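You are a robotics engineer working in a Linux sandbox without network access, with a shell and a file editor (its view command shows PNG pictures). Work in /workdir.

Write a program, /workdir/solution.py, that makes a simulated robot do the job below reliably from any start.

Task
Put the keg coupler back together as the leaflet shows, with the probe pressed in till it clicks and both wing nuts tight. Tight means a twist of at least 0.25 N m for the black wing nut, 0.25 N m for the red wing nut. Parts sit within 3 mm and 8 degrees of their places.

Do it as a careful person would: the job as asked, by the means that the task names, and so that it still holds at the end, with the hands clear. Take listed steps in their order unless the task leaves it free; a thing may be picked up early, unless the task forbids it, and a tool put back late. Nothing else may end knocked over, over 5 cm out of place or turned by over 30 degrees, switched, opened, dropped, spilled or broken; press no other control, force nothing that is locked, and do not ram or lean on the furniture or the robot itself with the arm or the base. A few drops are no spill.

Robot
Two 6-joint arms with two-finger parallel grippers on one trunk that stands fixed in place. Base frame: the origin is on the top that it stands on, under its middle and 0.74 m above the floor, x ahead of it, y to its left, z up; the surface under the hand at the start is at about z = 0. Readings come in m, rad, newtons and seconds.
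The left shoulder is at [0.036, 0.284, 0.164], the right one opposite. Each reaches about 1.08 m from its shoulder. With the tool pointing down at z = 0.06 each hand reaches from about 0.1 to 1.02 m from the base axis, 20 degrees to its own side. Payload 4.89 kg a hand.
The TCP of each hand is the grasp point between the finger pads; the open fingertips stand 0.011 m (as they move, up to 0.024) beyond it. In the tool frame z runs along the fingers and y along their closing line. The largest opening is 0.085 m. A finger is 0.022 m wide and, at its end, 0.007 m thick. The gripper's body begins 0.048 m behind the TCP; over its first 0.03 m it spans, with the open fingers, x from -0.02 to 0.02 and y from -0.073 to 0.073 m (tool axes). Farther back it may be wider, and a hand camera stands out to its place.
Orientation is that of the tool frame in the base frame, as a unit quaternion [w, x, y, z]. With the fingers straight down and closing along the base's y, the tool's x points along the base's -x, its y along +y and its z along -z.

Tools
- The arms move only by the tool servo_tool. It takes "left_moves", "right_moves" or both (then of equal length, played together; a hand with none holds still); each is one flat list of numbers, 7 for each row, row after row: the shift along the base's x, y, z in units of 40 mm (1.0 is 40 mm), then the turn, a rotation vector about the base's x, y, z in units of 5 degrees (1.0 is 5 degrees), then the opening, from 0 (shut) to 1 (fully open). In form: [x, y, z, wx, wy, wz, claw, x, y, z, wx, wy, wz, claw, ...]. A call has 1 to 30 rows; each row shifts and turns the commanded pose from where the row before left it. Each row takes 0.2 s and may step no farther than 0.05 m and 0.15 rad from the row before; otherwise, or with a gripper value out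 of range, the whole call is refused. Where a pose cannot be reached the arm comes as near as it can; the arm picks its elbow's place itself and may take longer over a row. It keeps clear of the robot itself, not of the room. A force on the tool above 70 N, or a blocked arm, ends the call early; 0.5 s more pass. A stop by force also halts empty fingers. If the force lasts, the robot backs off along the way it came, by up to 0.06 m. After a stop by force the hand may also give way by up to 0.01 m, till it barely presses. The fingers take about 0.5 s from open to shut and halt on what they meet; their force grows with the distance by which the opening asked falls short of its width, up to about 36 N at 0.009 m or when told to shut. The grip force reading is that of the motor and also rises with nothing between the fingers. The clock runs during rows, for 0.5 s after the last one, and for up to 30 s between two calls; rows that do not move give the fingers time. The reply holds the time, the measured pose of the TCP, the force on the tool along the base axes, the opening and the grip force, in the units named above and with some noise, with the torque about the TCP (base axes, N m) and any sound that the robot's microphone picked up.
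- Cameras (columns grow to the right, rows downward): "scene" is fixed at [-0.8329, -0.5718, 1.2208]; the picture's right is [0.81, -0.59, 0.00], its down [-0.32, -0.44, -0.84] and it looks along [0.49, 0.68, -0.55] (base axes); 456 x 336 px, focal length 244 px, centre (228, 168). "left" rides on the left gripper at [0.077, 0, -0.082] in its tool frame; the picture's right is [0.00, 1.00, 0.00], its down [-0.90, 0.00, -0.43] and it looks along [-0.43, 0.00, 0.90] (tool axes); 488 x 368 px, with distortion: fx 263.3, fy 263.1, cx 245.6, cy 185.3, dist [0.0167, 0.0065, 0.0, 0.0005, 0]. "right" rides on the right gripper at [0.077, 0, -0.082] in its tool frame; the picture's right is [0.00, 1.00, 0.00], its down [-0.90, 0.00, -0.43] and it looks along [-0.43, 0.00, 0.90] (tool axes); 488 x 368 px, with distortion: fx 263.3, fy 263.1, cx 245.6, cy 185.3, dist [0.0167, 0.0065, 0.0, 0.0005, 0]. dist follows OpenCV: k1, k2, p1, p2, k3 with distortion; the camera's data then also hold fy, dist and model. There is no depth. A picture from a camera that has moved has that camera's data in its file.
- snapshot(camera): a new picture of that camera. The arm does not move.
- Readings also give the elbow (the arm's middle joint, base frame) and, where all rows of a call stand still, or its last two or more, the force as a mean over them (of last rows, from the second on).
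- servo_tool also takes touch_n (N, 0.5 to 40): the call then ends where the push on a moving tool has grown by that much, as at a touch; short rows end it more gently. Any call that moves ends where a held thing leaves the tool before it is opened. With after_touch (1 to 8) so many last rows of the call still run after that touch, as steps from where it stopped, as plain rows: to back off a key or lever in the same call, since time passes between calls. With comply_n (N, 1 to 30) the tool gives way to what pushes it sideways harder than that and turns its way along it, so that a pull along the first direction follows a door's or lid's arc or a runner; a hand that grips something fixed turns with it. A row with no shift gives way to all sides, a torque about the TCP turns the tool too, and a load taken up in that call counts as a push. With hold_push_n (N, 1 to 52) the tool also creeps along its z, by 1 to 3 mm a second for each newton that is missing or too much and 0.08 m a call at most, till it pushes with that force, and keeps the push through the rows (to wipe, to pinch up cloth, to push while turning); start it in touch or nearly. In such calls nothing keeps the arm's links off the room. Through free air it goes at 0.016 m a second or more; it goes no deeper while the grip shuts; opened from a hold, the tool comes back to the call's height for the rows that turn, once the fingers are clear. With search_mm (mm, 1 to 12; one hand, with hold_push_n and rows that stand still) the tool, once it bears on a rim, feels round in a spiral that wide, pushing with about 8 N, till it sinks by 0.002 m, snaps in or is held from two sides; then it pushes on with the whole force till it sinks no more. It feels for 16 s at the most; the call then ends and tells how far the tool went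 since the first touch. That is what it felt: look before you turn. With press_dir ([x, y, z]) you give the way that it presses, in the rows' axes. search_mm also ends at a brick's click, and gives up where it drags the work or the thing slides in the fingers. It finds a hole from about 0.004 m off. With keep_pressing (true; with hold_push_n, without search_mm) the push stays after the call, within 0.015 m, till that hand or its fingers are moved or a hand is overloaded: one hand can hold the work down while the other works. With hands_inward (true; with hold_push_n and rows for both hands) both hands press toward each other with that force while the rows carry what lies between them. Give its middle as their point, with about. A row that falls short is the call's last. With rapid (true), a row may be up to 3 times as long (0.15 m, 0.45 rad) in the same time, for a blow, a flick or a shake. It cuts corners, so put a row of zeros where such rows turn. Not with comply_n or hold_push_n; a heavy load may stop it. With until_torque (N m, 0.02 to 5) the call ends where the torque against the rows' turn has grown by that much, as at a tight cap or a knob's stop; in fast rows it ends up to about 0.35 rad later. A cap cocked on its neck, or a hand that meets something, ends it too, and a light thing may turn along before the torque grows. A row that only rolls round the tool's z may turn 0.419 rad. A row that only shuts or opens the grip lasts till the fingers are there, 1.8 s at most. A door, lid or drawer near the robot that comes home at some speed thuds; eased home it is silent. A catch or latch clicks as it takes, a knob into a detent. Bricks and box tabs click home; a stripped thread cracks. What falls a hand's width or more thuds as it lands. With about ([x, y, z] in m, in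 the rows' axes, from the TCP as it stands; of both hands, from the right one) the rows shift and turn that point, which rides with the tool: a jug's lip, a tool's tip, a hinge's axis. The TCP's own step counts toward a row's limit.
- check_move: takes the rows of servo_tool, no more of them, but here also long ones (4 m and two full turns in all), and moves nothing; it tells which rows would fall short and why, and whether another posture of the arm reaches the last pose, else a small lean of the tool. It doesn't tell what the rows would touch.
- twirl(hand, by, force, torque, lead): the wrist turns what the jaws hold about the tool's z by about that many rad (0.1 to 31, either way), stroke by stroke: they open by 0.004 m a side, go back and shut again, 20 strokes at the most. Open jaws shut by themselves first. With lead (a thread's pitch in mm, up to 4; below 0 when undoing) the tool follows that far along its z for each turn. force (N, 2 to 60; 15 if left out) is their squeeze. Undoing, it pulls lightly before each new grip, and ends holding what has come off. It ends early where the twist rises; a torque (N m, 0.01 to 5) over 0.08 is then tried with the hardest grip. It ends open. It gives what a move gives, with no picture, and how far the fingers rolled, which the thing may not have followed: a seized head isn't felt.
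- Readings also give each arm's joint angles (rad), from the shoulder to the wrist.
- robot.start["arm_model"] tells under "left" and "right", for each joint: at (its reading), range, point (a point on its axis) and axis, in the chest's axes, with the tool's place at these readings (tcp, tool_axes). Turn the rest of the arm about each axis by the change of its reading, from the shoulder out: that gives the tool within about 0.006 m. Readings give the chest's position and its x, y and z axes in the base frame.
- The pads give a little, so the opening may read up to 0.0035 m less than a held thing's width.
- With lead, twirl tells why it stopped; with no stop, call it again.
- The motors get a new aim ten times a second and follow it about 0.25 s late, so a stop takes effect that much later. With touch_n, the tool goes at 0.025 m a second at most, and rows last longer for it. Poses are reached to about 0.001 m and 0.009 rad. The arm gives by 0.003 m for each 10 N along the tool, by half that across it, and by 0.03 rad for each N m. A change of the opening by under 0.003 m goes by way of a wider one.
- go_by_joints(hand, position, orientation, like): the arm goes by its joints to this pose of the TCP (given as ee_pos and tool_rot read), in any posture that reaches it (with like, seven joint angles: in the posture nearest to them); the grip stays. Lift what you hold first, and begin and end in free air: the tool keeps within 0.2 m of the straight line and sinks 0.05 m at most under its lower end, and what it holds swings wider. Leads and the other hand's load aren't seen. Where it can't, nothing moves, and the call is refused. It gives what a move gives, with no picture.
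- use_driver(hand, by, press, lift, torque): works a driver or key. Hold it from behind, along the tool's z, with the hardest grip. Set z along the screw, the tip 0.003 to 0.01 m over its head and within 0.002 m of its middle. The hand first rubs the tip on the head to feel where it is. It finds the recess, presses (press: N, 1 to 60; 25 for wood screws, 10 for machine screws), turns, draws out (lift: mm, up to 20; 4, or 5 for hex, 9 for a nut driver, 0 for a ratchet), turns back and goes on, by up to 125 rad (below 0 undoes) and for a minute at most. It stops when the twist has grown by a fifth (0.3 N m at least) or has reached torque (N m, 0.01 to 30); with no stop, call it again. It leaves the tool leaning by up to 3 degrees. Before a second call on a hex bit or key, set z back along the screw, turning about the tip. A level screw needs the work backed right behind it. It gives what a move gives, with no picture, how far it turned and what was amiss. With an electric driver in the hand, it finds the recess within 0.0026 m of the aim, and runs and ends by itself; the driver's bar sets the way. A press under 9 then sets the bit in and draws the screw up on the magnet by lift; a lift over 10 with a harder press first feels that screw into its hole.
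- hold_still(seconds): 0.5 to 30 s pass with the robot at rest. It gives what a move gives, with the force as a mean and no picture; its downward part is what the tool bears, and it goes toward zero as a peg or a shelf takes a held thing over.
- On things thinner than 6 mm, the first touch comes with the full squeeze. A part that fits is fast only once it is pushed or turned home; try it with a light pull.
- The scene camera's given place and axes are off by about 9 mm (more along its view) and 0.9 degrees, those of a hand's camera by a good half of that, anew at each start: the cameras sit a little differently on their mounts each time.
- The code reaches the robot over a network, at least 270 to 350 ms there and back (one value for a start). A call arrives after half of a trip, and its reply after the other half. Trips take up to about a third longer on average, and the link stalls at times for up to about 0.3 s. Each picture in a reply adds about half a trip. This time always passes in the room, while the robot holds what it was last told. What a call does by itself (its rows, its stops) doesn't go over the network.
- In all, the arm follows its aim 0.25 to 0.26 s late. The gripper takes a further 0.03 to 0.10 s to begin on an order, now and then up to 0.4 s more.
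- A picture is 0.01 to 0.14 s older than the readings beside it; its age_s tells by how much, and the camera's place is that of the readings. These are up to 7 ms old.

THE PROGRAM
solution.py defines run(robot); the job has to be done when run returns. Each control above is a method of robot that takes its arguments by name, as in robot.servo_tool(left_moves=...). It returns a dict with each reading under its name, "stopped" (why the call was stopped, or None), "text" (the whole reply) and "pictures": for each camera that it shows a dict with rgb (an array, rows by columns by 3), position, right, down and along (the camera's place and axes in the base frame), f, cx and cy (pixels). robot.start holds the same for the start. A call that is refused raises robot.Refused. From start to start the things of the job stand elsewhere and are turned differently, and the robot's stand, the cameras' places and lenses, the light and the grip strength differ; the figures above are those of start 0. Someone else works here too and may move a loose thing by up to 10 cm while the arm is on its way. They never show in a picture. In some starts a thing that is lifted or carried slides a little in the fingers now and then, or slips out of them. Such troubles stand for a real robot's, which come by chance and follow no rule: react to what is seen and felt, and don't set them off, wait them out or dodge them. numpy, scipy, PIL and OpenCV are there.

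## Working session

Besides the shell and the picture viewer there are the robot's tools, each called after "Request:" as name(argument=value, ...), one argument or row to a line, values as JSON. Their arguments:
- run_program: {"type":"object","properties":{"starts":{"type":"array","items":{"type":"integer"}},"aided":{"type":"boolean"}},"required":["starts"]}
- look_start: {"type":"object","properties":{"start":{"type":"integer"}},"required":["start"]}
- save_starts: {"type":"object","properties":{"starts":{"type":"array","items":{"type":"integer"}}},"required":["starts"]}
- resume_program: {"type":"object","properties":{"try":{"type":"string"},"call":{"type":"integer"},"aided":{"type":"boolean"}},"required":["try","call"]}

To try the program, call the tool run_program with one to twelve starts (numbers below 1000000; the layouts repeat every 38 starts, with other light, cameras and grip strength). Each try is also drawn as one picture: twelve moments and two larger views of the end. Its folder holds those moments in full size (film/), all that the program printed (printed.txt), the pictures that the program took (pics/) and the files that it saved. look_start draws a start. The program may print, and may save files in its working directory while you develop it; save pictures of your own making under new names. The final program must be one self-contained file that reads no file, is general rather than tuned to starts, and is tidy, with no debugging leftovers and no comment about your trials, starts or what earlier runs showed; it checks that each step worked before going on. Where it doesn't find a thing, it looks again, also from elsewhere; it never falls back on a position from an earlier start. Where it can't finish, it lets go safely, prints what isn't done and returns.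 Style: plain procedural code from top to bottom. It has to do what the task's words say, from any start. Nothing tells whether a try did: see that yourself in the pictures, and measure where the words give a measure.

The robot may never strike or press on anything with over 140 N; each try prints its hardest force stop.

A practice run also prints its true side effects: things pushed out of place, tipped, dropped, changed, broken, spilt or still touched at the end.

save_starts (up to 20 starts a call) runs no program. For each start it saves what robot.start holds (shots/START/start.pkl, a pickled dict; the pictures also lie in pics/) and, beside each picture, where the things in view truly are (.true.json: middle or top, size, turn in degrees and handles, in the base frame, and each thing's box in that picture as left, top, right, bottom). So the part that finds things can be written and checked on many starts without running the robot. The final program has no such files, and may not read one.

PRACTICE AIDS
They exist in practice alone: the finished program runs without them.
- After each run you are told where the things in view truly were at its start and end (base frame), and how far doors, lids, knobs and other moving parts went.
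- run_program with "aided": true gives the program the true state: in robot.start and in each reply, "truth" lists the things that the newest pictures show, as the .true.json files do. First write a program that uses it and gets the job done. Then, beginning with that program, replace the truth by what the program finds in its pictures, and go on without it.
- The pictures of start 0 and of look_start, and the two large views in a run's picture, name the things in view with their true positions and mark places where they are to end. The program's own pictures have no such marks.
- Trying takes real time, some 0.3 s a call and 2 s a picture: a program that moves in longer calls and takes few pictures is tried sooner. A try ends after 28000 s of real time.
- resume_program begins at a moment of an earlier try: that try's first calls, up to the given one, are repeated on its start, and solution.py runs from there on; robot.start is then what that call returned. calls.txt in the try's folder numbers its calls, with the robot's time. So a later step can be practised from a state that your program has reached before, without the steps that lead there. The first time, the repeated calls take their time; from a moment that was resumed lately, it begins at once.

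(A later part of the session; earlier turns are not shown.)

```bash
cd /workdir && wc -l src/*.py && cat b.sh
```

```text
  231 src/a_geometry.py
  455 src/b_vision.py
  277 src/c_motion.py
  606 src/d_assembly.py
 1569 total
#!/bin/bash
cd /workdir; cat src/[a-z]_*.py dev/hook.py "$@" > solution.py && python -c "import solution"
```

```bash
cd /workdir && cat src/a_geometry.py src/b_vision.py
```

```text
"""Put the keg coupler back together as its leaflet shows.

Lengths are in mm and angles in degrees. Poses are 4 x 4 matrices in the coupler's frame: its origin lies on the
table under the main bore, y points to the gas port and z up. Each arm finds that frame with its own camera.
"""
import heapq
import itertools
from contextlib import suppress
from functools import lru_cache

import cv2
import numpy as np
from numpy.linalg import inv, norm
from scipy.spatial import ConvexHull
from scipy.spatial.transform import Rotation


# ---------------------------------------------------------------- poses and convex shapes

def frame(place=(0, 0, 0), turn=(0, 0, 0)):
    """The pose with this origin and this rotation vector."""
    pose = np.eye(4)
    pose[:3, :3] = Rotation.from_rotvec(turn, degrees=True).as_matrix()
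    pose[:3, 3] = place
    return pose


def spin(angle):
    return frame(turn=(0, 0, angle))


def raised(pose, height):
    return frame((0, 0, height)) @ pose


def placed(pose, place):
    """The same orientation at another place."""
    pose = pose.copy()
    pose[:3, 3] = place
    return pose


def apply(pose, points):
    return np.asarray(points) @ pose[:3, :3].T + pose[:3, 3]


def turn_between(first, second):
    return Rotation.from_matrix(second[:3, :3] @ first[:3, :3].T).as_rotvec(degrees=True)


def tilt_of(pose):
    return np.degrees(np.arccos(np.clip(pose[2, 2], -1, 1)))


def heading_of(pose):
    return np.degrees(np.arctan2(pose[1, 0], pose[0, 0]))


def along_edge(start, end, spacing):
    count = int(np.ceil(norm(end - start) / spacing))
    return start + np.outer((np.arange(count) + 0.5) / count, end - start)


def piece(corners, spacing=3.0):
    """A convex shape: its planes, and points on its edges with the edge's way and the normals of its two faces."""
    corners = np.array(corners, float)
    hull = ConvexHull(corners)
    normals = hull.equations[:, :3]
    edges = []
    for face, neighbours in enumerate(hull.neighbors):
        for k, other in enumerate(neighbours):
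            if face < other and normals[face] @ normals[other] < 0.9999:
                start, end = corners[np.delete(hull.simplices[face], k)]
                way = (end - start) / norm(end - start)
                edges += [(point, way, normals[face], normals[other]) for point in along_edge(start, end, spacing)]
    edges = np.array(edges)
    corners = corners[hull.vertices]
    middle = (corners.min(0) + corners.max(0)) / 2
    return dict(planes=np.unique(hull.equations.round(5), axis=0), edges=edges, corners=corners,
                points=np.vstack([corners, edges[:, 0]]), middle=middle, radius=norm(corners - middle, axis=1).max())


def box(xs, ys, zs, spacing=3.0):
    return piece(list(itertools.product(xs, ys, zs)), spacing)


def circle(radius, z, x=0, y=0, count=24):
    angles = np.arange(count) * 2 * np.pi / count
    radius = radius * 2 / (1 + np.cos(np.pi / count))
    return np.c_[x + radius * np.cos(angles), y + radius * np.sin(angles), np.full(count, z)]


def rectangle(xs, ys, z):
    return np.array([(xs[0], ys[0], z), (xs[1], ys[0], z), (xs[1], ys[1], z), (xs[0], ys[1], z)], float)


def lathe(profile, x=0, y=0, spacing=3.0):
    """A round piece from its (radius, height) pairs."""
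    return piece(np.vstack([circle(radius, z, x, y) for radius, z in profile]), spacing)


def prism(xs, section, spacing=3.0):
    """A piece with this (y, z) section between two values of x."""
    return piece([(x, y, z) for x in xs for y, z in section], spacing)


def marks(loops, spacing=3.0):
    """Points and ways along closed lines that can be seen on a surface."""
    rows = [(point, (end - start) / norm(end - start))
            for loop in loops for start, end in zip(loop, np.roll(loop, -1, axis=0))
            for point in along_edge(start, end, spacing)]
    return np.array(rows).reshape(-1, 2, 3)


def outside(shape, points):
    """How far the points lie outside a piece, at least."""
    return (points @ shape['planes'][:, :3].T + shape['planes'][:, 3]).max(1)


def gap(pieces, pose, bodies, enough):
    """The clearance between pieces at a pose and some (pieces, pose) bodies, counted up to `enough`."""
    middles = np.array([shape['middle'] for shape in pieces])
    radii = np.array([shape['radius'] for shape in pieces])
    least = enough
    for others, other_pose in bodies:
        there = inv(other_pose) @ pose
        back, near = inv(there), apply(there, middles)
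        for other in others:
            for k in np.flatnonzero(outside(other, near) - radii < least):
                least = min(least, outside(other, apply(there, pieces[k]['points'])).min(),
                            outside(pieces[k], apply(back, other['points'])).min())
                if least < 0:
                    return least
    return least


def hidden(points, eye, bodies):
    """Which of the points the bodies hide from an eye."""
    result = np.zeros(len(points), bool)
    for pieces, pose in bodies:
        local = inv(pose)
        start = apply(local, eye)
        rays = apply(local, points) - start
        lengths = norm(rays, axis=1)
        for shape in pieces:
            offset = shape['middle'] - start
            near = np.flatnonzero(offset @ offset - (rays @ offset / lengths) ** 2 < shape['radius'] ** 2)
            height = shape['planes'][:, :3] @ start + shape['planes'][:, 3] + 0.1
            slope = rays[near] @ shape['planes'][:, :3].T + 1e-9
            enter = np.where(slope < 0, -height / slope, 0).max(1, initial=0)
            leave = np.where(slope > 0, -height / slope, 1).min(1, initial=1)
            result[near] |= enter < leave
    return result


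# ---------------------------------------------------------------- the coupler, its parts and the hand

GAS_PORT = 72.0
GAS_TOP = 81.5
BODY_TOP = 91.0
PROBE_TOP = 125.8

FLOORS = [((-50, 50), (-69.5, 100), 5), ((-22, 22), (152, 267), 20), ((-22, 22), (-355, -145), 20)]
BLOCK_HOLES = [(187, 3.6), (233, 5.4), (-181, 10.5), (-230, 3.9), (-275, 7.2), (-320, 3.6)]
LABEL = ((-38, -22.2), (55, 88.8))
TABLE = [box((-900, 900), (-900, 900), (-30, 0), spacing=900)]
STANDS = [box(xs, ys, (0, top)) for xs, ys, top in FLOORS]
BODY = [lathe([(34, 5), (33, 24), (21, 36)]),
        lathe([(21, 30), (21, BODY_TOP)]),
        prism((-7, 7), [(15, 40), (15, 54), (GAS_PORT, 54), (GAS_PORT, 40)]),
        lathe([(14, 36), (14, 64)], y=GAS_PORT),
        lathe([(12, 64), (12, GAS_TOP)], y=GAS_PORT),
        box((14, 18), (-30, 16), (BODY_TOP, 99)),
        box((-18, -14), (-30, 16), (BODY_TOP, 99)),
        box((-19, 19), (-34, -24), (84, BODY_TOP)),
        prism((-11, 11), [(-34, 95), (-34, 80), (-112, 48), (-118, 61)])]
STATION = dict(pieces=[], marks=marks(
    [rectangle(xs, ys, top) for xs, ys, top in FLOORS] + [rectangle(*LABEL, 5.2)]
    + [circle(radius, 20, y=y, count=16) for y, radius in BLOCK_HOLES]
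    + [circle(12, GAS_TOP, y=GAS_PORT), circle(5.7, GAS_TOP, y=GAS_PORT), circle(10.5, BODY_TOP)], spacing=5))

WING = [(16, 3), (29, 10), (29, 24), (16, 19)]
NUT = dict(pieces=[lathe([(17, 0), (17, 19)])]
           + [piece([(side * x, y, z) for x, z in WING for y in (-2.5, 2.5)]) for side in (1, -1)],
           marks=marks([circle(6.2, 19), circle(12.5, 0)]))
PARTS = {
    'probe': dict(pieces=[lathe([(10, 0), (10, 45)]),
                          piece(np.clip(np.vstack([circle(18, z, count=48) for z in (45, 52.5)]),
                                        (-99, -13, 0), (99, 13, 99))),
                          lathe([(12.2, 52.5), (12.2, 80)])],
                  marks=marks([circle(7.6, 80)])),
    'ball': dict(pieces=[lathe([(6 * np.sin(a), 6 - 6 * np.cos(a)) for a in np.linspace(0.15, np.pi - 0.15, 11)])],
                 marks=marks([])),
    'retainer': dict(pieces=[lathe([(6.7, 0), (6.7, 11)]), lathe([(10.5, 11), (10.5, 15)])],
                     marks=marks([circle(3.6, 15)])),
    'tailpiece': dict(pieces=[lathe([(3.2, 0), (3.2, 3.5)]), lathe([(10.5, 3.5), (10.5, 6.5)]),
                              lathe([(5.2, 6.5), (5.2, 34), (4.3, 37)])],
                      marks=marks([circle(3.2, 37)])),
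    'valve': dict(pieces=[lathe([(3.3, 0), (4.9, 8), (4.9, 16)]), lathe([(10.5, 16), (10.5, 21)])],
                  marks=marks([circle(3.5, 21)])),
    'black nut': NUT,
    'red nut': NUT,
}

DOWN = frame(turn=(0, 180, 0))
CAMERA = frame((77, 0, -82), (0, -25.5, 0)) @ spin(90)
PALM = [box((-21, 21), (-38, 38), (-90, -48), spacing=6), lathe([(39, -80), (39, -200)], spacing=8),
        lathe([(45, -170), (70, -200), (70, -300)], spacing=20),
        box((-58, -30), (-19, 19), (-118, -78), spacing=6), box((30, 102), (-24, 24), (-122, -78), spacing=6)]
# The mast between the robot's arms, in the base frame.
MAST = [lathe([(49, 0), (49, 40)], spacing=6), box((-35, 35), (-32, 32), (40, 80), spacing=6),
        box((-70, 72), (-27, 27), (80, 102), spacing=6), lathe([(15, 100), (15, 700)], spacing=12)]


def fingertip(width):
    """How far the fingertips stand beyond the tool's point at this opening."""
    return np.sqrt(57.5 ** 2 - (width / 2 - 5.7) ** 2) - 33


@lru_cache(maxsize=None)
def fingers(*widths):
    """The room that both fingers take as they go through these openings."""
    def sections(width):
        face, tip = width / 2, fingertip(width)
        knuckle = [(face + 32, tip - 45), (face + 32, tip - 56), (face + 2, tip - 46)]
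        return [[(face, tip), (face + 7.5, tip), (face + 13, tip - 6), (face + 13, tip - 38), (face, tip - 38)],
                [(face + 13, tip - 30), (face + 2, tip - 38)] + knuckle,
                [(64 + width / 10, -66 - width / 4), (64 + width / 10, -92), (10, -85)] + knuckle,
                [(face + 14, tip - 46), (face + 8, tip - 38), (face + 1, tip - 44), (7, -85), (25, -90)]]
    return [prism((-half, half), [(side * y, z) for width in widths for y, z in sections(width)[k]])
            for side in (1, -1) for k, half in enumerate((11, 14, 15, 20))]


# ---------------------------------------------------------------- what is known of the arms and the room

HANDS = ('left', 'right')
HERE = np.eye(4)
OPEN = 85.0

# The coupler's pose in the robot's base frame.
coupler = np.eye(4)
# For each hand: where its arm stands (foot), its camera's pose on it (mount), its commanded pose in the base frame
# (aim), its commanded opening, what it holds (load), the table's colour in its camera and its latest readings.
arms = {hand: {} for hand in HANDS}
# Bodies that stay where they are, by name.
fixtures = {}
# The parts as last seen, each with kind, pose and whether it is fitted.
parts = []


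class Mishap(Exception):
    """A step did not go as it should."""


class NoWay(Mishap):
    """A hand cannot get to where it should."""


class Lost(Mishap):
    """A part cannot be found."""


def body_of(part):
    return PARTS[part['kind']]['pieces'], part['pose']


def middle_of(kind, pose):
    top = max(shape['corners'][:, 2].max() for shape in PARTS[kind]['pieces'])
    return apply(pose, (0, 0, top / 2))


def loose(kind=None):
    return [part for part in parts if not part['fitted'] and kind in (None, part['kind'])]


def forget(part):
    parts[:] = [other for other in parts if other is not part]


def obstacles(but=None):
    return list(fixtures.values()) + [body_of(part) for part in parts if part is not but]


def screens(but=None):
    """The bodies that may hide a part."""
    return [(STANDS + BODY, HERE), (TABLE, HERE)] + [body_of(part) for part in parts if part['fitted'] and part is not but]


def floor_under(points):
    height = np.zeros(len(points))
    for xs, ys, top in FLOORS:
        height[(points[:, 0] > xs[0]) & (points[:, 0] < xs[1]) & (points[:, 1] > ys[0]) & (points[:, 1] < ys[1])] = top
    return height


def dropped(kind, pose):
    """The pose moved up or down till the part bears on the table, the plate or the block under its middle."""
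    points = apply(pose, np.vstack([shape['corners'] for shape in PARTS[kind]['pieces']]))
    return raised(pose, floor_under(middle_of(kind, pose)[None])[0] - points[:, 2].min())


# ---------------------------------------------------------------- pictures

# Colours, from logarithms of a pixel's ratios to the table's colour: hue and chroma lie round neutral grey.
COLOURS = {
    'retainer': dict(hue=(100, 155), chroma=(0.3, 9)),
    'red nut': dict(hue=(-40, 15), chroma=(0.45, 9)),
    'valve': dict(hue=(-76, -41), chroma=(0.38, 9)),
    'tailpiece': dict(hue=(-97, -66), chroma=(0.42, 9)),
    'black nut': dict(warmth=(-0.07, 0.3), chroma=(-9, 0.8), light=(-9, -0.1)),
    'probe': dict(chroma=(-9, 0.17)),
    'ball': dict(chroma=(-9, 0.17), light=(0.0, 9)),
    'block': dict(warmth=(-9, -0.15), blueness=(-0.05, 0.3)),
    'paper': dict(warmth=(-0.05, 0.2), blueness=(-0.35, 0.05), light=(0.25, 9)),
}
SOFTNESS = dict(hue=8, chroma=0.1, warmth=0.08, blueness=0.08, light=0.2)


def note(reply):
    """Keep the readings of a reply."""
    for hand in HANDS:
        w, x, y, z = reply[hand + '_tool_rot']
        reading = frame(1000 * np.array(reply[hand + '_ee_pos']), Rotation.from_quat((x, y, z, w)).as_rotvec(degrees=True))
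        arms[hand].update(reading=reading, width=1000 * reply[hand + '_width'], force=np.array(reply[hand + '_wrist_force']))


def vivid(rgb):
    """A picture in which edges in the shade and between colours stand out as well."""
    image = 100 * np.log(rgb + 25)
    return 2.5 * image - 1.5 * image.mean(2, keepdims=True)


def take_picture(robot, hand):
    note(robot.hold_still(seconds=0.5))
    picture = robot.snapshot(camera=hand)['pictures'][hand]
    rgb = picture['rgb'].astype(np.float32)
    return dict(hand=hand, rgb=rgb, vivid=vivid(rgb), reading=arms[hand]['reading'],
                width=round(arms[hand]['width']), focal=(picture['f'], picture.get('fy', picture['f'])),
                centre=(picture['cx'], picture['cy']), dist=picture.get('dist', np.zeros(5)))


def tool_of(shot):
    return inv(coupler) @ shot['reading']


def camera_of(shot):
    return tool_of(shot) @ arms[shot['hand']]['mount']


def project(shot, points, camera=None):
    local = apply(inv(camera_of(shot) if camera is None else camera), np.atleast_2d(points))
    a, b = (local[:, :2] / np.maximum(local[:, 2:], 5)).T
    k1, k2, p1, p2, k3 = shot['dist']
    r2 = np.minimum(a * a + b * b, 2)
    scale = 1 + r2 * (k1 + r2 * (k2 + r2 * k3))
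    bent = np.c_[a * scale + 2 * p1 * a * b + p2 * (r2 + 2 * a * a), b * scale + p1 * (r2 + 2 * b * b) + 2 * p2 * a * b]
    return bent * shot['focal'] + shot['centre']


def sample(image, pixels, way=cv2.INTER_LINEAR):
    """The image's values at a grid of pixels; zero beyond its border."""
    return cv2.remap(image, pixels.astype(np.float32), None, way)


def cover(shot, bodies):
    """The pixels that these bodies cover."""
    mask = np.zeros(shot['rgb'].shape[:2], np.uint8)
    for pieces, pose in bodies:
        for shape in pieces:
            corners = np.clip(project(shot, apply(pose, shape['corners'])), -4000, 4000)
< truncated lines 371-409 >
...ts:
        pixels = project(shot, grid.reshape(-1, 3)).reshape(*grid.shape[:2], 2)
        mask = cover(shot, [(fingers(shot['width']), tool_of(shot)), *bodies])
        seen = sample(1 - cv2.dilate(mask, np.ones((3, 3))).astype(np.float32), pixels)
        total, weight = total + seen * sample(likeness(shot, colour), pixels), weight + seen
    return total / weight


# ---------------------------------------------------------------- fitting a model to pictures

def edge_points(model, pose, shot, bodies, camera=None):
    """The model's edge points that a picture shows: in the model's frame, as pixels, and the normals there."""
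    camera = camera_of(shot) if camera is None else camera
    eye = apply(inv(pose), camera[:3, 3])
    rows = [model['marks']]
    for shape in model['pieces']:
        point, _, one, two = shape['edges'].transpose(1, 0, 2)
        facing = [((eye - point) * normal).sum(1) > 0 for normal in (one, two)]
        rows.append(shape['edges'][(facing[0] != facing[1]) | (facing[0] & ((one * two).sum(1) < 0.6)), :2])
    points, ways = np.vstack(rows).transpose(1, 0, 2)
    rays = (points - eye) / norm(points - eye, axis=1, keepdims=True)
    pixels = project(shot, apply(pose, points), camera)
    keep = (abs((rays * ways).sum(1)) < 0.93) & (pixels > 4).all(1) & (pixels < np.array(shot['rgb'].shape[1::-1]) - 5).all(1)
    keep[keep] = ~hidden(apply(pose, points[keep]), camera[:3, 3],
                         [(model['pieces'], pose), (fingers(shot['width']), tool_of(shot)), *bodies])
    along = project(shot, apply(pose, points + 0.1 * ways), camera)[keep] - pixels[keep]
    return points[keep], pixels[keep], along[:, ::-1] * (-1, 1) / norm(along, axis=1, keepdims=True)


def find_edges(shot, pixels, normals, reach):
    """How far along each normal the likeliest edge lies, and how much it counts."""
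    steps = np.arange(-reach - 1, reach + 1.01, 0.5)
    lines = pixels[:, None] + steps[:, None] * normals[:, None]
    sideways = normals[:, None, ::-1] * (-1, 1)
    profile = sum(sample(shot['vivid'], lines + shift * sideways, cv2.INTER_CUBIC) for shift in (-0.7, 0, 0.7)) / 3
    slope = norm(profile[:, 2:] - profile[:, :-2], axis=2)
    before, inner, after = slope[:, :-2], slope[:, 1:-1], slope[:, 2:]
    peaks = np.sqrt(inner) * (inner >= before) * (inner >= after) * np.exp(-0.7 * (steps[2:-2] / reach) ** 2)
    best = np.arange(len(peaks)), peaks.argmax(1)
    fine = (before - after)[best] / np.minimum(2 * (before + after - 2 * inner)[best], -1e-6)
    return steps[2:-2][best[1]] + np.clip(fine, -0.5, 0.5) / 2, np.clip((peaks[best] - 1.3) / 2.5, 0, 1)


def refine(model, shots, poses_at, spreads, reaches, bodies):
    """The numbers x for which the (model, camera) poses that poses_at(x, shot) gives fit the pictures' edges best.

    Each number is expected within its spread of zero; the edges are sought within each of the reaches in turn."""
    x = np.zeros(len(spreads))
    prior = 1 / np.square(spreads)
    for reach in reaches:
        slopes, offsets, weights = [np.zeros((0, len(x)))], [[]], [[]]
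        for shot in shots:
            pose, camera = poses_at(x, shot)
            points, pixels, normals = edge_points(model, pose, shot, bodies, camera)
            if len(points) > 5:
                nudged = [poses_at(x + 0.01 * unit, shot) for unit in np.eye(len(x))]
                slopes.append(np.array([((project(shot, apply(pose, points), camera) - pixels) * normals).sum(1) / 0.01
                                        for pose, camera in nudged]).T)
                offset, weight = find_edges(shot, pixels, normals, reach)
                offsets.append(offset)
                weights.append(weight)
        slopes, offsets, weights = map(np.concatenate, (slopes, offsets, weights))
        step = np.zeros(len(x))
        for scale in np.geomspace(reach, max(reach / 5, 0.35), 6):
            trust = weights / (1 + ((offsets - slopes @ step) / scale) ** 2)
            step = np.linalg.solve(slopes.T * trust @ slopes + np.diag(prior), slopes.T * trust @ offsets - prior * x)
        x = x + step
    return x


def agreement(model, pose, shots, bodies, colour=None, shifts=np.zeros((1, 3))):
    """How well the pictures show the model's edges, and its colour within and around them, at some shifts of a pose."""
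    total, weight = np.zeros((3, len(shifts))), 10
    for shot in shots:
        _, pixels, normals = edge_points(model, pose, shot, bodies)
        if len(pixels) > 5:
            slides = (project(shot, pose[:3, 3] + shifts) - project(shot, pose[:3, 3]))[:, None]
            doubled = np.c_[normals[:, 0] ** 2 - normals[:, 1] ** 2, 2 * normals.prod(1)]
            total[0] += np.max([(sample(lines_of(shot), pixels + side * normals + slides) * doubled).sum(2)
                                for side in (-0.6, 0, 0.6)], axis=0).sum(1)
            if colour:
                sides = np.vstack([pixels + side * normals for side in (-3.5, -1.5, 2.5, 4.5)])
                within = sample(cover(shot, [(model['pieces'], pose)]), sides[None], cv2.INTER_NEAREST)[0] > 0
                shares = np.c_[within / max(within.sum(), 1), ~within / max((~within).sum(), 1)]
                total[1:] += (sample(likeness(shot, colour), sides + slides) @ shares).T * len(pixels)
            weight += len(pixels)
    return total / weight


def proof(kind, pose, shots, bodies):
    """How well the pictures bear out a part at this pose."""
    edges, within, _ = agreement(PARTS[kind], pose, shots, bodies, kind)[:, 0]
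    return edges * min(1, within / (0.4 if pose[2, 3] < 40 else 0.1))


def settle(kind, pose, shots, bodies, spreads, reaches=(3, 2, 1.5), axes=HERE):
    """The part's pose, fitted by shifts and turns about its middle along these axes, and how well it then agrees."""
    pivot = placed(axes, middle_of(kind, pose))

    def pose_at(x):
        return pivot @ frame(x[:3], x[3:]) @ inv(pivot) @ pose

    cameras = {id(shot): camera_of(shot) for shot in shots}
    pose = pose_at(refine(PARTS[kind], shots, lambda x, shot: (pose_at(x), cameras[id(shot)]), spreads, reaches, bodies))
    return pose, proof(kind, pose, shots, bodies)


# ---------------------------------------------------------------- finding the coupler, the leaflet and the parts

# The ways in which each part can rest: its tilt, and its turn about its own axis.
RESTS = {
    'probe': [(0, 0), (180, 0), (90, 90), (84, 0), (100, 0)],
    'ball': [(0, 0)],
    'retainer': [(0, 0), (180, 0), (71, 0)],
    'tailpiece': [(0, 0), (26, 0), (101, 0)],
    'valve': [(0, 0), (180, 0), (68, 0)],
    'black nut': [(0, 0), (180, 0), (90, 60), (90, 120)],
    'red nut': [(0, 0), (180, 0), (90, 60), (90, 120)],
}
ROUND = ('ball', 'retainer', 'tailpiece', 'valve')
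# The heights at which each part's colour shows best from above, and the radius of that patch.
PATCHES = {'probe': ((68, 14), 11), 'ball': ((6,), 5), 'retainer': ((11,), 9), 'tailpiece': ((9,), 9),
           'valve': ((15,), 9), 'black nut': ((14,), 15), 'red nut': ((14,), 15)}
# The proof at which a part counts as seen, and at which nothing better is sought.
SEEN, SURE = 0.42, 0.58


def find_station(shots):
    """The coupler's rough pose in the robot's base frame, from the two blocks beside it."""
    step = 4
    grid = floor_grid((280, 0), (500, 700), step) + (0, 0, 20)
    blue = mosaic(shots, 'block', grid)
    around = floor_grid((0, 0), (380, 380), step).reshape(-1, 3)
    side = round(len(around) ** 0.5)
    best = (-1, None)
    for angle in range(-180, 180, 2):
        blocks = (floor_under(apply(spin(-angle), around)) > 10).reshape(side, side).astype(np.float32)
        pattern = (blocks - cv2.GaussianBlur(blocks, (0, 0), 4)) / blocks.sum()
        _, score, _, (column, row) = cv2.minMaxLoc(cv2.matchTemplate(blue, pattern, cv2.TM_CCORR))
        if score > best[0]:
            best = (score, placed(spin(angle), grid[row + side // 2, column + side // 2] * (1, 1, 0)))
    if best[0] < 0.1:
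        raise Mishap('the coupler is not in sight')
    return best[1]


def calibrate(shots, reaches):
    """Fit the coupler's pose and both cameras' mounts to the pictures; gives how well the worse camera agrees."""
    def station_at(x):
        return coupler @ frame((x[0], x[1], 0), (0, 0, x[2]))

    def mount_at(x, hand):
        error = x[3:9] if hand == 'left' else x[9:]
        return arms[hand]['mount'] @ frame(error[:3], error[3:])

    x = refine(STATION, shots, lambda x, shot: (HERE, inv(station_at(x)) @ shot['reading'] @ mount_at(x, shot['hand'])),
               (5, 5, 2) + (3, 3, 6, 0.4, 0.4, 0.4) * 2, reaches, screens())
    coupler[:] = station_at(x)
    for hand in HANDS:
        arms[hand]['mount'] = mount_at(x, hand)
    return min(agreement(STATION, HERE, [shot for shot in shots if shot['hand'] == hand], screens())[0, 0] for hand in HANDS)


def find_leaflet(shots):
    """The standing leaflet as a body, from the line in which its near page meets the table."""
    step = 3
    grid = floor_grid((250, 0), (170, 480), step)
    paper = mosaic(shots, 'paper', grid, [(BODY, HERE)]) > 0.5
    paper = cv2.morphologyEx(paper.astype(np.uint8), cv2.MORPH_CLOSE, np.ones((3, 3)))
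    _, labels, stats, _ = cv2.connectedComponentsWithStats(cv2.morphologyEx(paper, cv2.MORPH_OPEN, np.ones((3, 3))))
    if len(stats) < 2 or stats[1:, cv2.CC_STAT_AREA].max() < 500:
        raise Mishap('the leaflet is not in sight')
    paper = labels == 1 + stats[1:, cv2.CC_STAT_AREA].argmax()
    columns = np.flatnonzero(paper.any(0))
    foot = grid[paper.argmax(0)[columns], columns]
    lines = []
    for angle in np.arange(-30, 30, 0.5):
        local = apply(spin(-angle), foot)
        for front in np.unique(np.round(local[:, 0] / step) * step):
            lines.append((np.sum(abs(local[:, 0] - front) < step), angle, front))
    _, angle, front = max(lines)
    local = apply(spin(-angle), foot)
    ends = local[abs(local[:, 0] - front) < 2 * step, 1]
    middle, half = (ends.min() + ends.max()) / 2, 215 + max(0, 420 - np.ptp(ends)) / 2
    tent = piece([(x, y, z) for x, z in ((-4, 0), (92, 268), (104, 268), (200, 0)) for y in (-half, half)], spacing=6)
    return [tent], spin(angle) @ frame((front, middle, 0))


def sightings(kind, shots, middle, reach):
    """The places in this area that show the part's colour, the clearest first."""
    step = 2.5
    grid = floor_grid(middle, reach, step)
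    floor = floor_under(grid.reshape(-1, 3)).reshape(grid.shape[:2])
    heights, radius = PATCHES[kind]
    label = [piece(np.vstack([rectangle(*LABEL, z) for z in (5, 5.5)]), spacing=50)] if kind == 'red nut' else []
    bodies = [(BODY + label, HERE)] + [body_of(part) for part in parts if part['fitted']]
    free = outside(fixtures['leaflet'][0][0], apply(inv(fixtures['leaflet'][1]), grid.reshape(-1, 3) + (0, 0, 9))) > 5
    found = []
    for height in heights:
        grid[..., 2] = floor + height
        shown = mosaic(shots, kind, grid, bodies)
        patch = cv2.GaussianBlur(shown, (0, 0), 0.6 * radius / step) - cv2.GaussianBlur(shown, (0, 0), 1.8 * radius / step)
        peaks = (patch == cv2.dilate(patch, np.ones((11, 11)))) & (patch > 0.07) & free.reshape(patch.shape)
        found += list(zip(patch[peaks], grid[peaks]))
    return [place for _, place in sorted(found, key=lambda row: -row[0])]


def level(kind, pose):
    """The same pose of a round part, turned about its axis so that its y lies level."""
    if kind not in ROUND:
        return pose
    heading = np.degrees(np.arctan2(pose[1, 2], pose[0, 2])) if 1 < tilt_of(pose) < 179 else 0
    return placed(spin(heading) @ frame(turn=(0, tilt_of(pose), 0)), pose[:3, 3])


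def centred(kind, pose, place):
    return frame(place - middle_of(kind, pose)) @ pose


def best_shots(place, shots):
    """The three pictures that show most of a place, and from nearest."""
    around = place + np.vstack([circle(10, z, count=6) for z in (-4, 4)])

    def worth(shot):
        eye = camera_of(shot)[:3, 3]
        seen = (abs(project(shot, around) - shot['centre']) < np.array(shot['centre']) - 12).all(1)
        if seen.any():
            seen &= ~hidden(around, eye, screens() + [(fingers(shot['width']), tool_of(shot))])
        return seen.mean() ** 2 / norm(eye - place)

    return sorted(shots, key=worth, reverse=True)[:3]


def slid(kind, pose, place, shots):
    """How well a part that is turned like this agrees at best near a place, and its pose there."""
    shifts = floor_grid((0, 0), (12, 12), 1.5).reshape(-1, 3)
    pose = dropped(kind, centred(kind, pose, place))
    scores = (0.5, 0.5, -0.5) @ agreement(PARTS[kind], pose, shots, screens(), kind, shifts)
    return scores.max(), dropped(kind, frame(shifts[scores.argmax()]) @ pose)


def leeway(kind, pose):
    """How far the pose of a part at rest may be off along and about each axis."""
    rise, lean = (2, 6) if tilt_of(pose) > 1 else (0.05, 0.01)
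    return 4, 4, rise, lean, lean, 0.01 if kind == 'ball' else 10


def identify(kind, place, shots):
    """How well the pictures bear out a part of this kind near this place, and how it would lie there."""
    results = []
    for tilt, roll in RESTS[kind]:
        headings = range(0, 360, 10) if tilt % 180 else [0] if kind in ROUND else range(0, 180, 6)
        tries = [slid(kind, spin(heading) @ frame(turn=(0, tilt, 0)) @ spin(roll), place, shots) for heading in headings]
        for _, pose in sorted(tries, key=lambda row: -row[0])[:2]:
            pose, score = settle(kind, pose, shots, screens(), leeway(kind, pose), (4, 3, 2, 1.5))
            results.append((score * (0.97 if tilt else 1), level(kind, pose)))
        if max(score for score, _ in results) > SURE:
            break
    return max(results, key=lambda row: row[0])


def find_parts(shots, wanted, middle, reach, dismissed):
    """Add the loose parts in this area to those known, of the wanted kinds and no more of each than are wanted."""
    candidates = []
    for kind in dict.fromkeys(wanted):
        known = [spot for other, spot in dismissed if other == kind] + [middle_of(part['kind'], part['pose']) for part in loose()]
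        places = [(place, best_shots(place, shots)) for place in sightings(kind, shots, middle, reach)[:40]
                  if all(norm((place - spot)[:2]) > 12 for spot in known)]
        order = np.argsort([-slid(kind, HERE, *place)[0] - 0.3 / (1 + rank) for rank, place in enumerate(places)])
        for number in order[:wanted.count(kind) + 2]:
            candidates.append((*identify(kind, *places[number]), kind))
            if sum(row[0] > SURE and row[2] == kind for row in candidates) >= wanted.count(kind):
                break
    wanted = list(wanted)
    for score, pose, kind in sorted(candidates, key=lambda row: -row[0]):
        if score > SEEN and kind in wanted and gap(PARTS[kind]['pieces'], pose, map(body_of, parts), 0) > -3:
            parts.append(dict(kind=kind, pose=pose, fitted=False))
            wanted.remove(kind)
```

```bash
cd /workdir && sed -n 62,115p src/b_vision.py; cat src/c_motion.py
```

```text
    return height


def dropped(kind, pose):
    """The pose moved up or down till the part bears on the table, the plate or the block under its middle."""
    points = apply(pose, np.vstack([shape['corners'] for shape in PARTS[kind]['pieces']]))
    return raised(pose, floor_under(middle_of(kind, pose)[None])[0] - points[:, 2].min())


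# ---------------------------------------------------------------- pictures

# Colours, from logarithms of a pixel's ratios to the table's colour: hue and chroma lie round neutral grey.
COLOURS = {
    'retainer': dict(hue=(100, 155), chroma=(0.3, 9)),
    'red nut': dict(hue=(-40, 15), chroma=(0.45, 9)),
    'valve': dict(hue=(-76, -41), chroma=(0.38, 9)),
    'tailpiece': dict(hue=(-97, -66), chroma=(0.42, 9)),
    'black nut': dict(warmth=(-0.07, 0.3), chroma=(-9, 0.8), light=(-9, -0.1)),
    'probe': dict(chroma=(-9, 0.17)),
    'ball': dict(chroma=(-9, 0.17), light=(0.0, 9)),
    'block': dict(warmth=(-9, -0.15), blueness=(-0.05, 0.3)),
    'paper': dict(warmth=(-0.05, 0.2), blueness=(-0.35, 0.05), light=(0.25, 9)),
}
SOFTNESS = dict(hue=8, chroma=0.1, warmth=0.08, blueness=0.08, light=0.2)


def note(reply):
    """Keep the readings of a reply."""
    for hand in HANDS:
        w, x, y, z = reply[hand + '_tool_rot']
        reading = frame(1000 * np.array(reply[hand + '_ee_pos']), Rotation.from_quat((x, y, z, w)).as_rotvec(degrees=True))
        arms[hand].update(reading=reading, width=1000 * reply[hand + '_width'], force=np.array(reply[hand + '_wrist_force']))


def vivid(rgb):
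    """A picture in which edges in the shade and between colours stand out as well."""
    image = 100 * np.log(rgb + 25)
    return 2.5 * image - 1.5 * image.mean(2, keepdims=True)


def take_picture(robot, hand):
    note(robot.hold_still(seconds=0.5))
    picture = robot.snapshot(camera=hand)['pictures'][hand]
    rgb = picture['rgb'].astype(np.float32)
    return dict(hand=hand, rgb=rgb, vivid=vivid(rgb), reading=arms[hand]['reading'],
                width=round(arms[hand]['width']), focal=(picture['f'], picture.get('fy', picture['f'])),
                centre=(picture['cx'], picture['cy']), dist=picture.get('dist', np.zeros(5)))


def tool_of(shot):
    return inv(coupler) @ shot['reading']


def camera_of(shot):


# ---------------------------------------------------------------- moving

# The gap that a hand keeps on its way.
HEADROOM = 12
# How near a wrist may come to its arm's foot; any nearer and the elbow swings out over the table's rear edge.
ELBOW_ROOM = 250


def tool_pose(hand):
    return inv(coupler) @ arms[hand]['reading']


def aim_of(hand):
    return inv(coupler) @ arms[hand]['aim']


def pointing(yaw, pitch=0):
    return spin(yaw) @ frame(turn=(0, pitch, 0)) @ DOWN


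def numbers_of(pose):
    """A tool's pose as its place, its swing away from straight down and its yaw."""
    turn = Rotation.from_matrix((pose @ DOWN)[:3, :3])
    _, _, z, w = turn.as_quat(canonical=True)
    yaw = 2 * np.degrees(np.arctan2(z, w))
    swing = (turn * Rotation.from_rotvec((0, 0, -yaw), degrees=True)).as_rotvec(degrees=True)
    return np.r_[pose[:3, 3], swing[:2], yaw]


def between(first, second, shares):
    """Poses on the way between two; the yaw never goes round the back, where the wrist has its stop."""
    start, end = numbers_of(first), numbers_of(second)
    rows = [start + share * (end - start) for share in shares]
    return [frame(row[:3], (*row[3:5], 0)) @ pointing(row[5]) for row in rows]


def steps_for(first, second, length, angle):
    change = numbers_of(second) - numbers_of(first)
    return int(np.ceil(max(norm(change[:3]) / length, norm(change[3:]) / angle, 1)))


def evenly(first, second, length, angle):
    count = steps_for(first, second, length, angle)
    return between(first, second, np.arange(1, count + 1) / count)


def rows_of(hand, poses):
    """The flat list of rows that takes the hand from its aim through these poses."""
    arm = arms[hand]
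    poses = [arm['aim']] + [coupler @ pose for pose in poses]
    return [float(value) for first, second in zip(poses, poses[1:])
            for value in (*(second - first)[:3, 3] / 40, *turn_between(first, second) / 5, arm['opening'] / OPEN)]


def servo(robot, hand, poses, **options):
    """Play a row for each pose and two still ones, and keep track of where the hand is then told to be."""
    arm = arms[hand]
    start, goal = arm['aim'], coupler @ poses[-1]
    rows = rows_of(hand, poses + poses[-1:] * 2)
    text = ''
    for first in range(0, len(rows), 210):
        reply = robot.servo_tool(**{hand + '_moves': rows[first:first + 210]}, **options)
        text += reply['text']
        if reply['stopped']:
            break
    note(reply)
    way = (goal - start)[:3, 3]
    free = norm(arm['force']) < 2.5
    if reply['stopped'] and 'touch_n' in options and norm(way) > 0.1:
        arm['aim'] = placed(goal, start[:3, 3] + way * (way @ (arm['reading'] - start)[:3, 3]) / (way @ way))
    elif reply['stopped'] or 'hold_push_n' in options or steps_for(goal, arm['reading'], 3 if free else 12, 2) > 1:
        arm['aim'] = arm['reading']
    elif free and norm(way) > 3:
        arm['aim'] = between(goal, arm['reading'], [0.25])[0]
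    else:
        arm['aim'] = goal
    return dict(stopped=reply['stopped'], text=text)


def eased(first, second, pace):
    """Poses from one to the other that gather speed and slow down."""
    count = steps_for(first, second, pace, 8)
    speeds = np.convolve(np.ones(count), (0.4, 0.4, 0.2))
    return between(first, second, np.cumsum(speeds) / count)


def glide(robot, hand, *stops, pace=48):
    """Go through free air by these poses."""
    for _ in range(3):
        poses = [pose for leg in zip((aim_of(hand), *stops), stops) if steps_for(*leg, 0.1, 0.1) > 1
                 for pose in eased(*leg, pace)]
        stopped = poses and servo(robot, hand, poses)['stopped']
        if stopped:
            raise Mishap(f'the {hand} hand stopped: {stopped}')
        if steps_for(tool_pose(hand), stops[-1], 4, 2) == 1:
            return
        stops = stops[-1:]
    raise Mishap(f'the {hand} hand fell short')


def feel(robot, hand, goal, force, step=2):
    """Go slowly to a pose, or till the hand meets this force."""
    return servo(robot, hand, evenly(aim_of(hand), goal, step, 2), touch_n=force)


def roll(robot, hand, angle, step, **options):
    """Turn the hand about its own axis; the angle counts as seen from above."""
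    count = int(np.ceil(abs(angle) / step))
    return servo(robot, hand, [aim_of(hand) @ spin(-angle * k / count) for k in range(1, count + 1)], **options)


def set_opening(robot, hand, opening):
    arms[hand]['opening'] = float(np.clip(opening, 0, OPEN))
    servo(robot, hand, [aim_of(hand)])


def clearance(poses, bodies, enough, widths, load=None):
    """The least gap between a hand at these openings, with what it holds, and the bodies, over these poses."""
    pieces = fingers(*widths) + PALM
    for pose in poses:
        enough = gap(pieces, pose, bodies, enough)
        if load:
            enough = gap(PARTS[load['kind']]['pieces'], pose @ load['pose'], bodies, enough)
        if enough < 0:
            break
    return enough


def in_reach(robot, hand, stops):
    """Whether the arm can go through these poses from where it is."""
    legs = list(zip([aim_of(hand)] + stops, stops))
    counts = np.array([steps_for(*leg, 60, 20) for leg in legs])
    counts = np.minimum(counts, 1 + counts * (30 - len(legs)) // counts.sum())
    poses = [pose for leg, count in zip(legs, counts) for pose in between(*leg, np.arange(1, count + 1) / count)]
    spans = [norm((apply(coupler @ pose, (0, 0, -242)) - arms[hand]['foot'])[:2]) for pose in [aim_of(hand)] + poses]
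    if min(spans) < min(ELBOW_ROOM, spans[0] - 10):
        return False
    try:
        return 'every row is in reach' in robot.check_move(**{hand + '_moves': rows_of(hand, poses)})['text']
    except robot.Refused:
        return False


def way_to(robot, hand, goal, opening, then):
    """The stops of a way up, across and down to the goal, from which the hand can go on by these poses, or None.

    It runs as low as clears all known things and any loose thing that may have been moved."""
    start, arm = aim_of(hand), arms[hand]
    widths = (round(arm['width']),) if arm['load'] else (round(arm['width']), opening)
    bodies = obstacles() + [(TABLE, frame((0, 0, 90)))]
    detours = apply(inv(coupler), [(250, 170 if hand == 'left' else -170, 0), (330, 0, 330)])
    for corners in [[start, goal]] + [[start, placed(start, detour), placed(goal, detour), goal] for detour in detours]:
        for height in np.arange(min(start[2, 3], goal[2, 3]), 480, 25):
            over = [raised(pose, max(0, height - pose[2, 3])) for pose in corners]
            poses = over[:1] + [pose for leg in zip(over, over[1:]) for pose in evenly(*leg, 25, 12)]
            if clearance(poses, bodies, HEADROOM, widths, arm['load']) >= HEADROOM:
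                if in_reach(robot, hand, over + [goal, *then]):
                    return over + [goal]
                break
    return None


def try_travel(robot, hand, goal, opening=None, then=()):
    """Take the hand to a pose if a way is free; it changes to the new opening only once it is up and clear."""
    arm = arms[hand]
    opening = arm['opening'] if opening is None else opening
    way = way_to(robot, hand, goal, opening, then)
    if way and opening != arm['opening']:
        glide(robot, hand, way[0])
        set_opening(robot, hand, opening)
    if way:
        glide(robot, hand, *way, pace=30 if arm['load'] else 48)
    return bool(way)


def travel(robot, hand, goal, opening=None):
    if not try_travel(robot, hand, goal, opening):
        raise NoWay(f'no way is free for the {hand} hand')


def rest_pose(hand):
    return inv(coupler) @ placed(DOWN, (360, 440 if hand == 'left' else -440, 330))


def call_on(robot, hand):
    """Give this hand the room: the other one goes to its side."""
    other = HANDS[hand == 'left']
    if norm((aim_of(other) - rest_pose(other))[:3, 3]) > 20:
        travel(robot, other, rest_pose(other))


def best_first(options, extra_cost):
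    """Yield (cost, option) pairs, cheapest first, working out extra costs only as needed; None rules an option out."""
    heap = [(cost, number, False, option) for number, (cost, option) in enumerate(options)]
    heapq.heapify(heap)
    while heap:
        cost, number, final, option = heapq.heappop(heap)
        if final:
            yield cost, option
        elif (extra := extra_cost(option)) is not None:
            heapq.heappush(heap, (cost + extra, number, True, option))


# ---------------------------------------------------------------- looking

STRAIGHT_DOWN = 25.5
# Overviews for the left hand, mirrored for the right: the point looked at in the base frame, yaw, pitch and distance.
FIRST_VIEWS = [(250, 300, 0, STRAIGHT_DOWN, 430), (420, 130, 0, 0, 480), (190, 80, 0, STRAIGHT_DOWN, 430)]
OTHER_VIEWS = [(330, 380, -40, STRAIGHT_DOWN, 470), (380, 0, -50, 0, 480), (220, 0, -80, 10, 470)]


def view_pose(target, yaw, pitch, distance):
    """The tool's pose at which its camera looks at the target from this far."""
    camera = pointing(yaw, pitch) @ CAMERA
    return placed(camera, np.array(target) - distance * camera[:3, 2]) @ inv(CAMERA)


def look_at(robot, hand, target, yaw, pitch, distance, earlier=(), but=None):
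    """A picture of the target, from a free pose near the one asked that sees it and differs from earlier ones."""
    target = np.array(target, float)
    around = target + np.vstack([circle(8, 4, count=6), (0, 0, 0)])
    bodies = obstacles() + [(TABLE, frame((0, 0, 90)))]

    def extra_cost(pose):
        camera = pose @ CAMERA
        if (any(camera[:3, 2] @ camera_of(shot)[:3, 2] > 0.94 for shot in earlier)
                or clearance([pose, raised(pose, 50)], bodies, 14, (OPEN,)) < 14):
            return None
        return 10 * hidden(around, camera[:3, 3], obstacles(but)).mean()

    options = [(abs(new_yaw - yaw) / 60 + abs(new_pitch - pitch) / 20 + farther / 40,
                view_pose(target, new_yaw, new_pitch, distance + farther))
               for new_yaw in {yaw, *range(-150, 151, 30)} for new_pitch in {pitch, -15, 0, STRAIGHT_DOWN, 45}
               for farther in (0, 25, 50, 100, 150)]
    for _, pose in itertools.islice(best_first(options, extra_cost), 25):
        if try_travel(robot, hand, pose, OPEN):
            return take_picture(robot, hand)
    raise NoWay(f'the {hand} hand has no view of the place')


def overview(robot, views):
    """Pictures of the whole table from high above, with both hands."""
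    shots = []
    for hand, side in zip(HANDS, (1, -1)):
        call_on(robot, hand)
        for x, y, yaw, pitch, distance in views:
            if try_travel(robot, hand, inv(coupler) @ view_pose((x, side * y, 0), side * yaw, pitch, distance), OPEN):
                shots.append(take_picture(robot, hand))
    return shots


def get_bearings(robot, views):
    """Find the coupler and the leaflet and calibrate both cameras; gives the pictures taken."""
    coupler[:] = HERE
    fixtures.clear()
    fixtures.update(table=(TABLE, HERE), mast=(MAST, HERE))
    for hand in HANDS:
        arms[hand]['mount'] = CAMERA
        glide(robot, hand, raised(aim_of(hand), max(0, 380 - aim_of(hand)[2, 3])))
    shots = overview(robot, views)
    for hand in HANDS:
        pixels = np.vstack([shot['rgb'][20:230, 60:-60].reshape(-1, 3) for shot in shots if shot['hand'] == hand])
        arms[hand]['table'] = np.median(pixels, axis=0)
    coupler[:] = find_station(shots)
    calibrate(shots, (8, 6, 4, 3, 2, 2))
    fixtures.update(station=(STANDS + BODY, HERE), leaflet=find_leaflet(shots), mast=(MAST, inv(coupler)))
    for hand, side in (('right', -1), ('left', 1)):
        call_on(robot, hand)
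        for y, yaw, pitch, distance in ((-60, 60 * side, STRAIGHT_DOWN, 200), (0, 0, STRAIGHT_DOWN, 170),
                                        (0, 0, -5, 150), (40, -70 * side, 5, 170)):
            shots.append(look_at(robot, hand, (0, y, 105), yaw, pitch, distance))
            calibrate(shots, (8, 5, 3, 2))
    if calibrate(shots, (2, 1.5, 1.5)) < SEEN:
        raise Mishap('the pictures of the coupler do not agree')
    return shots
```

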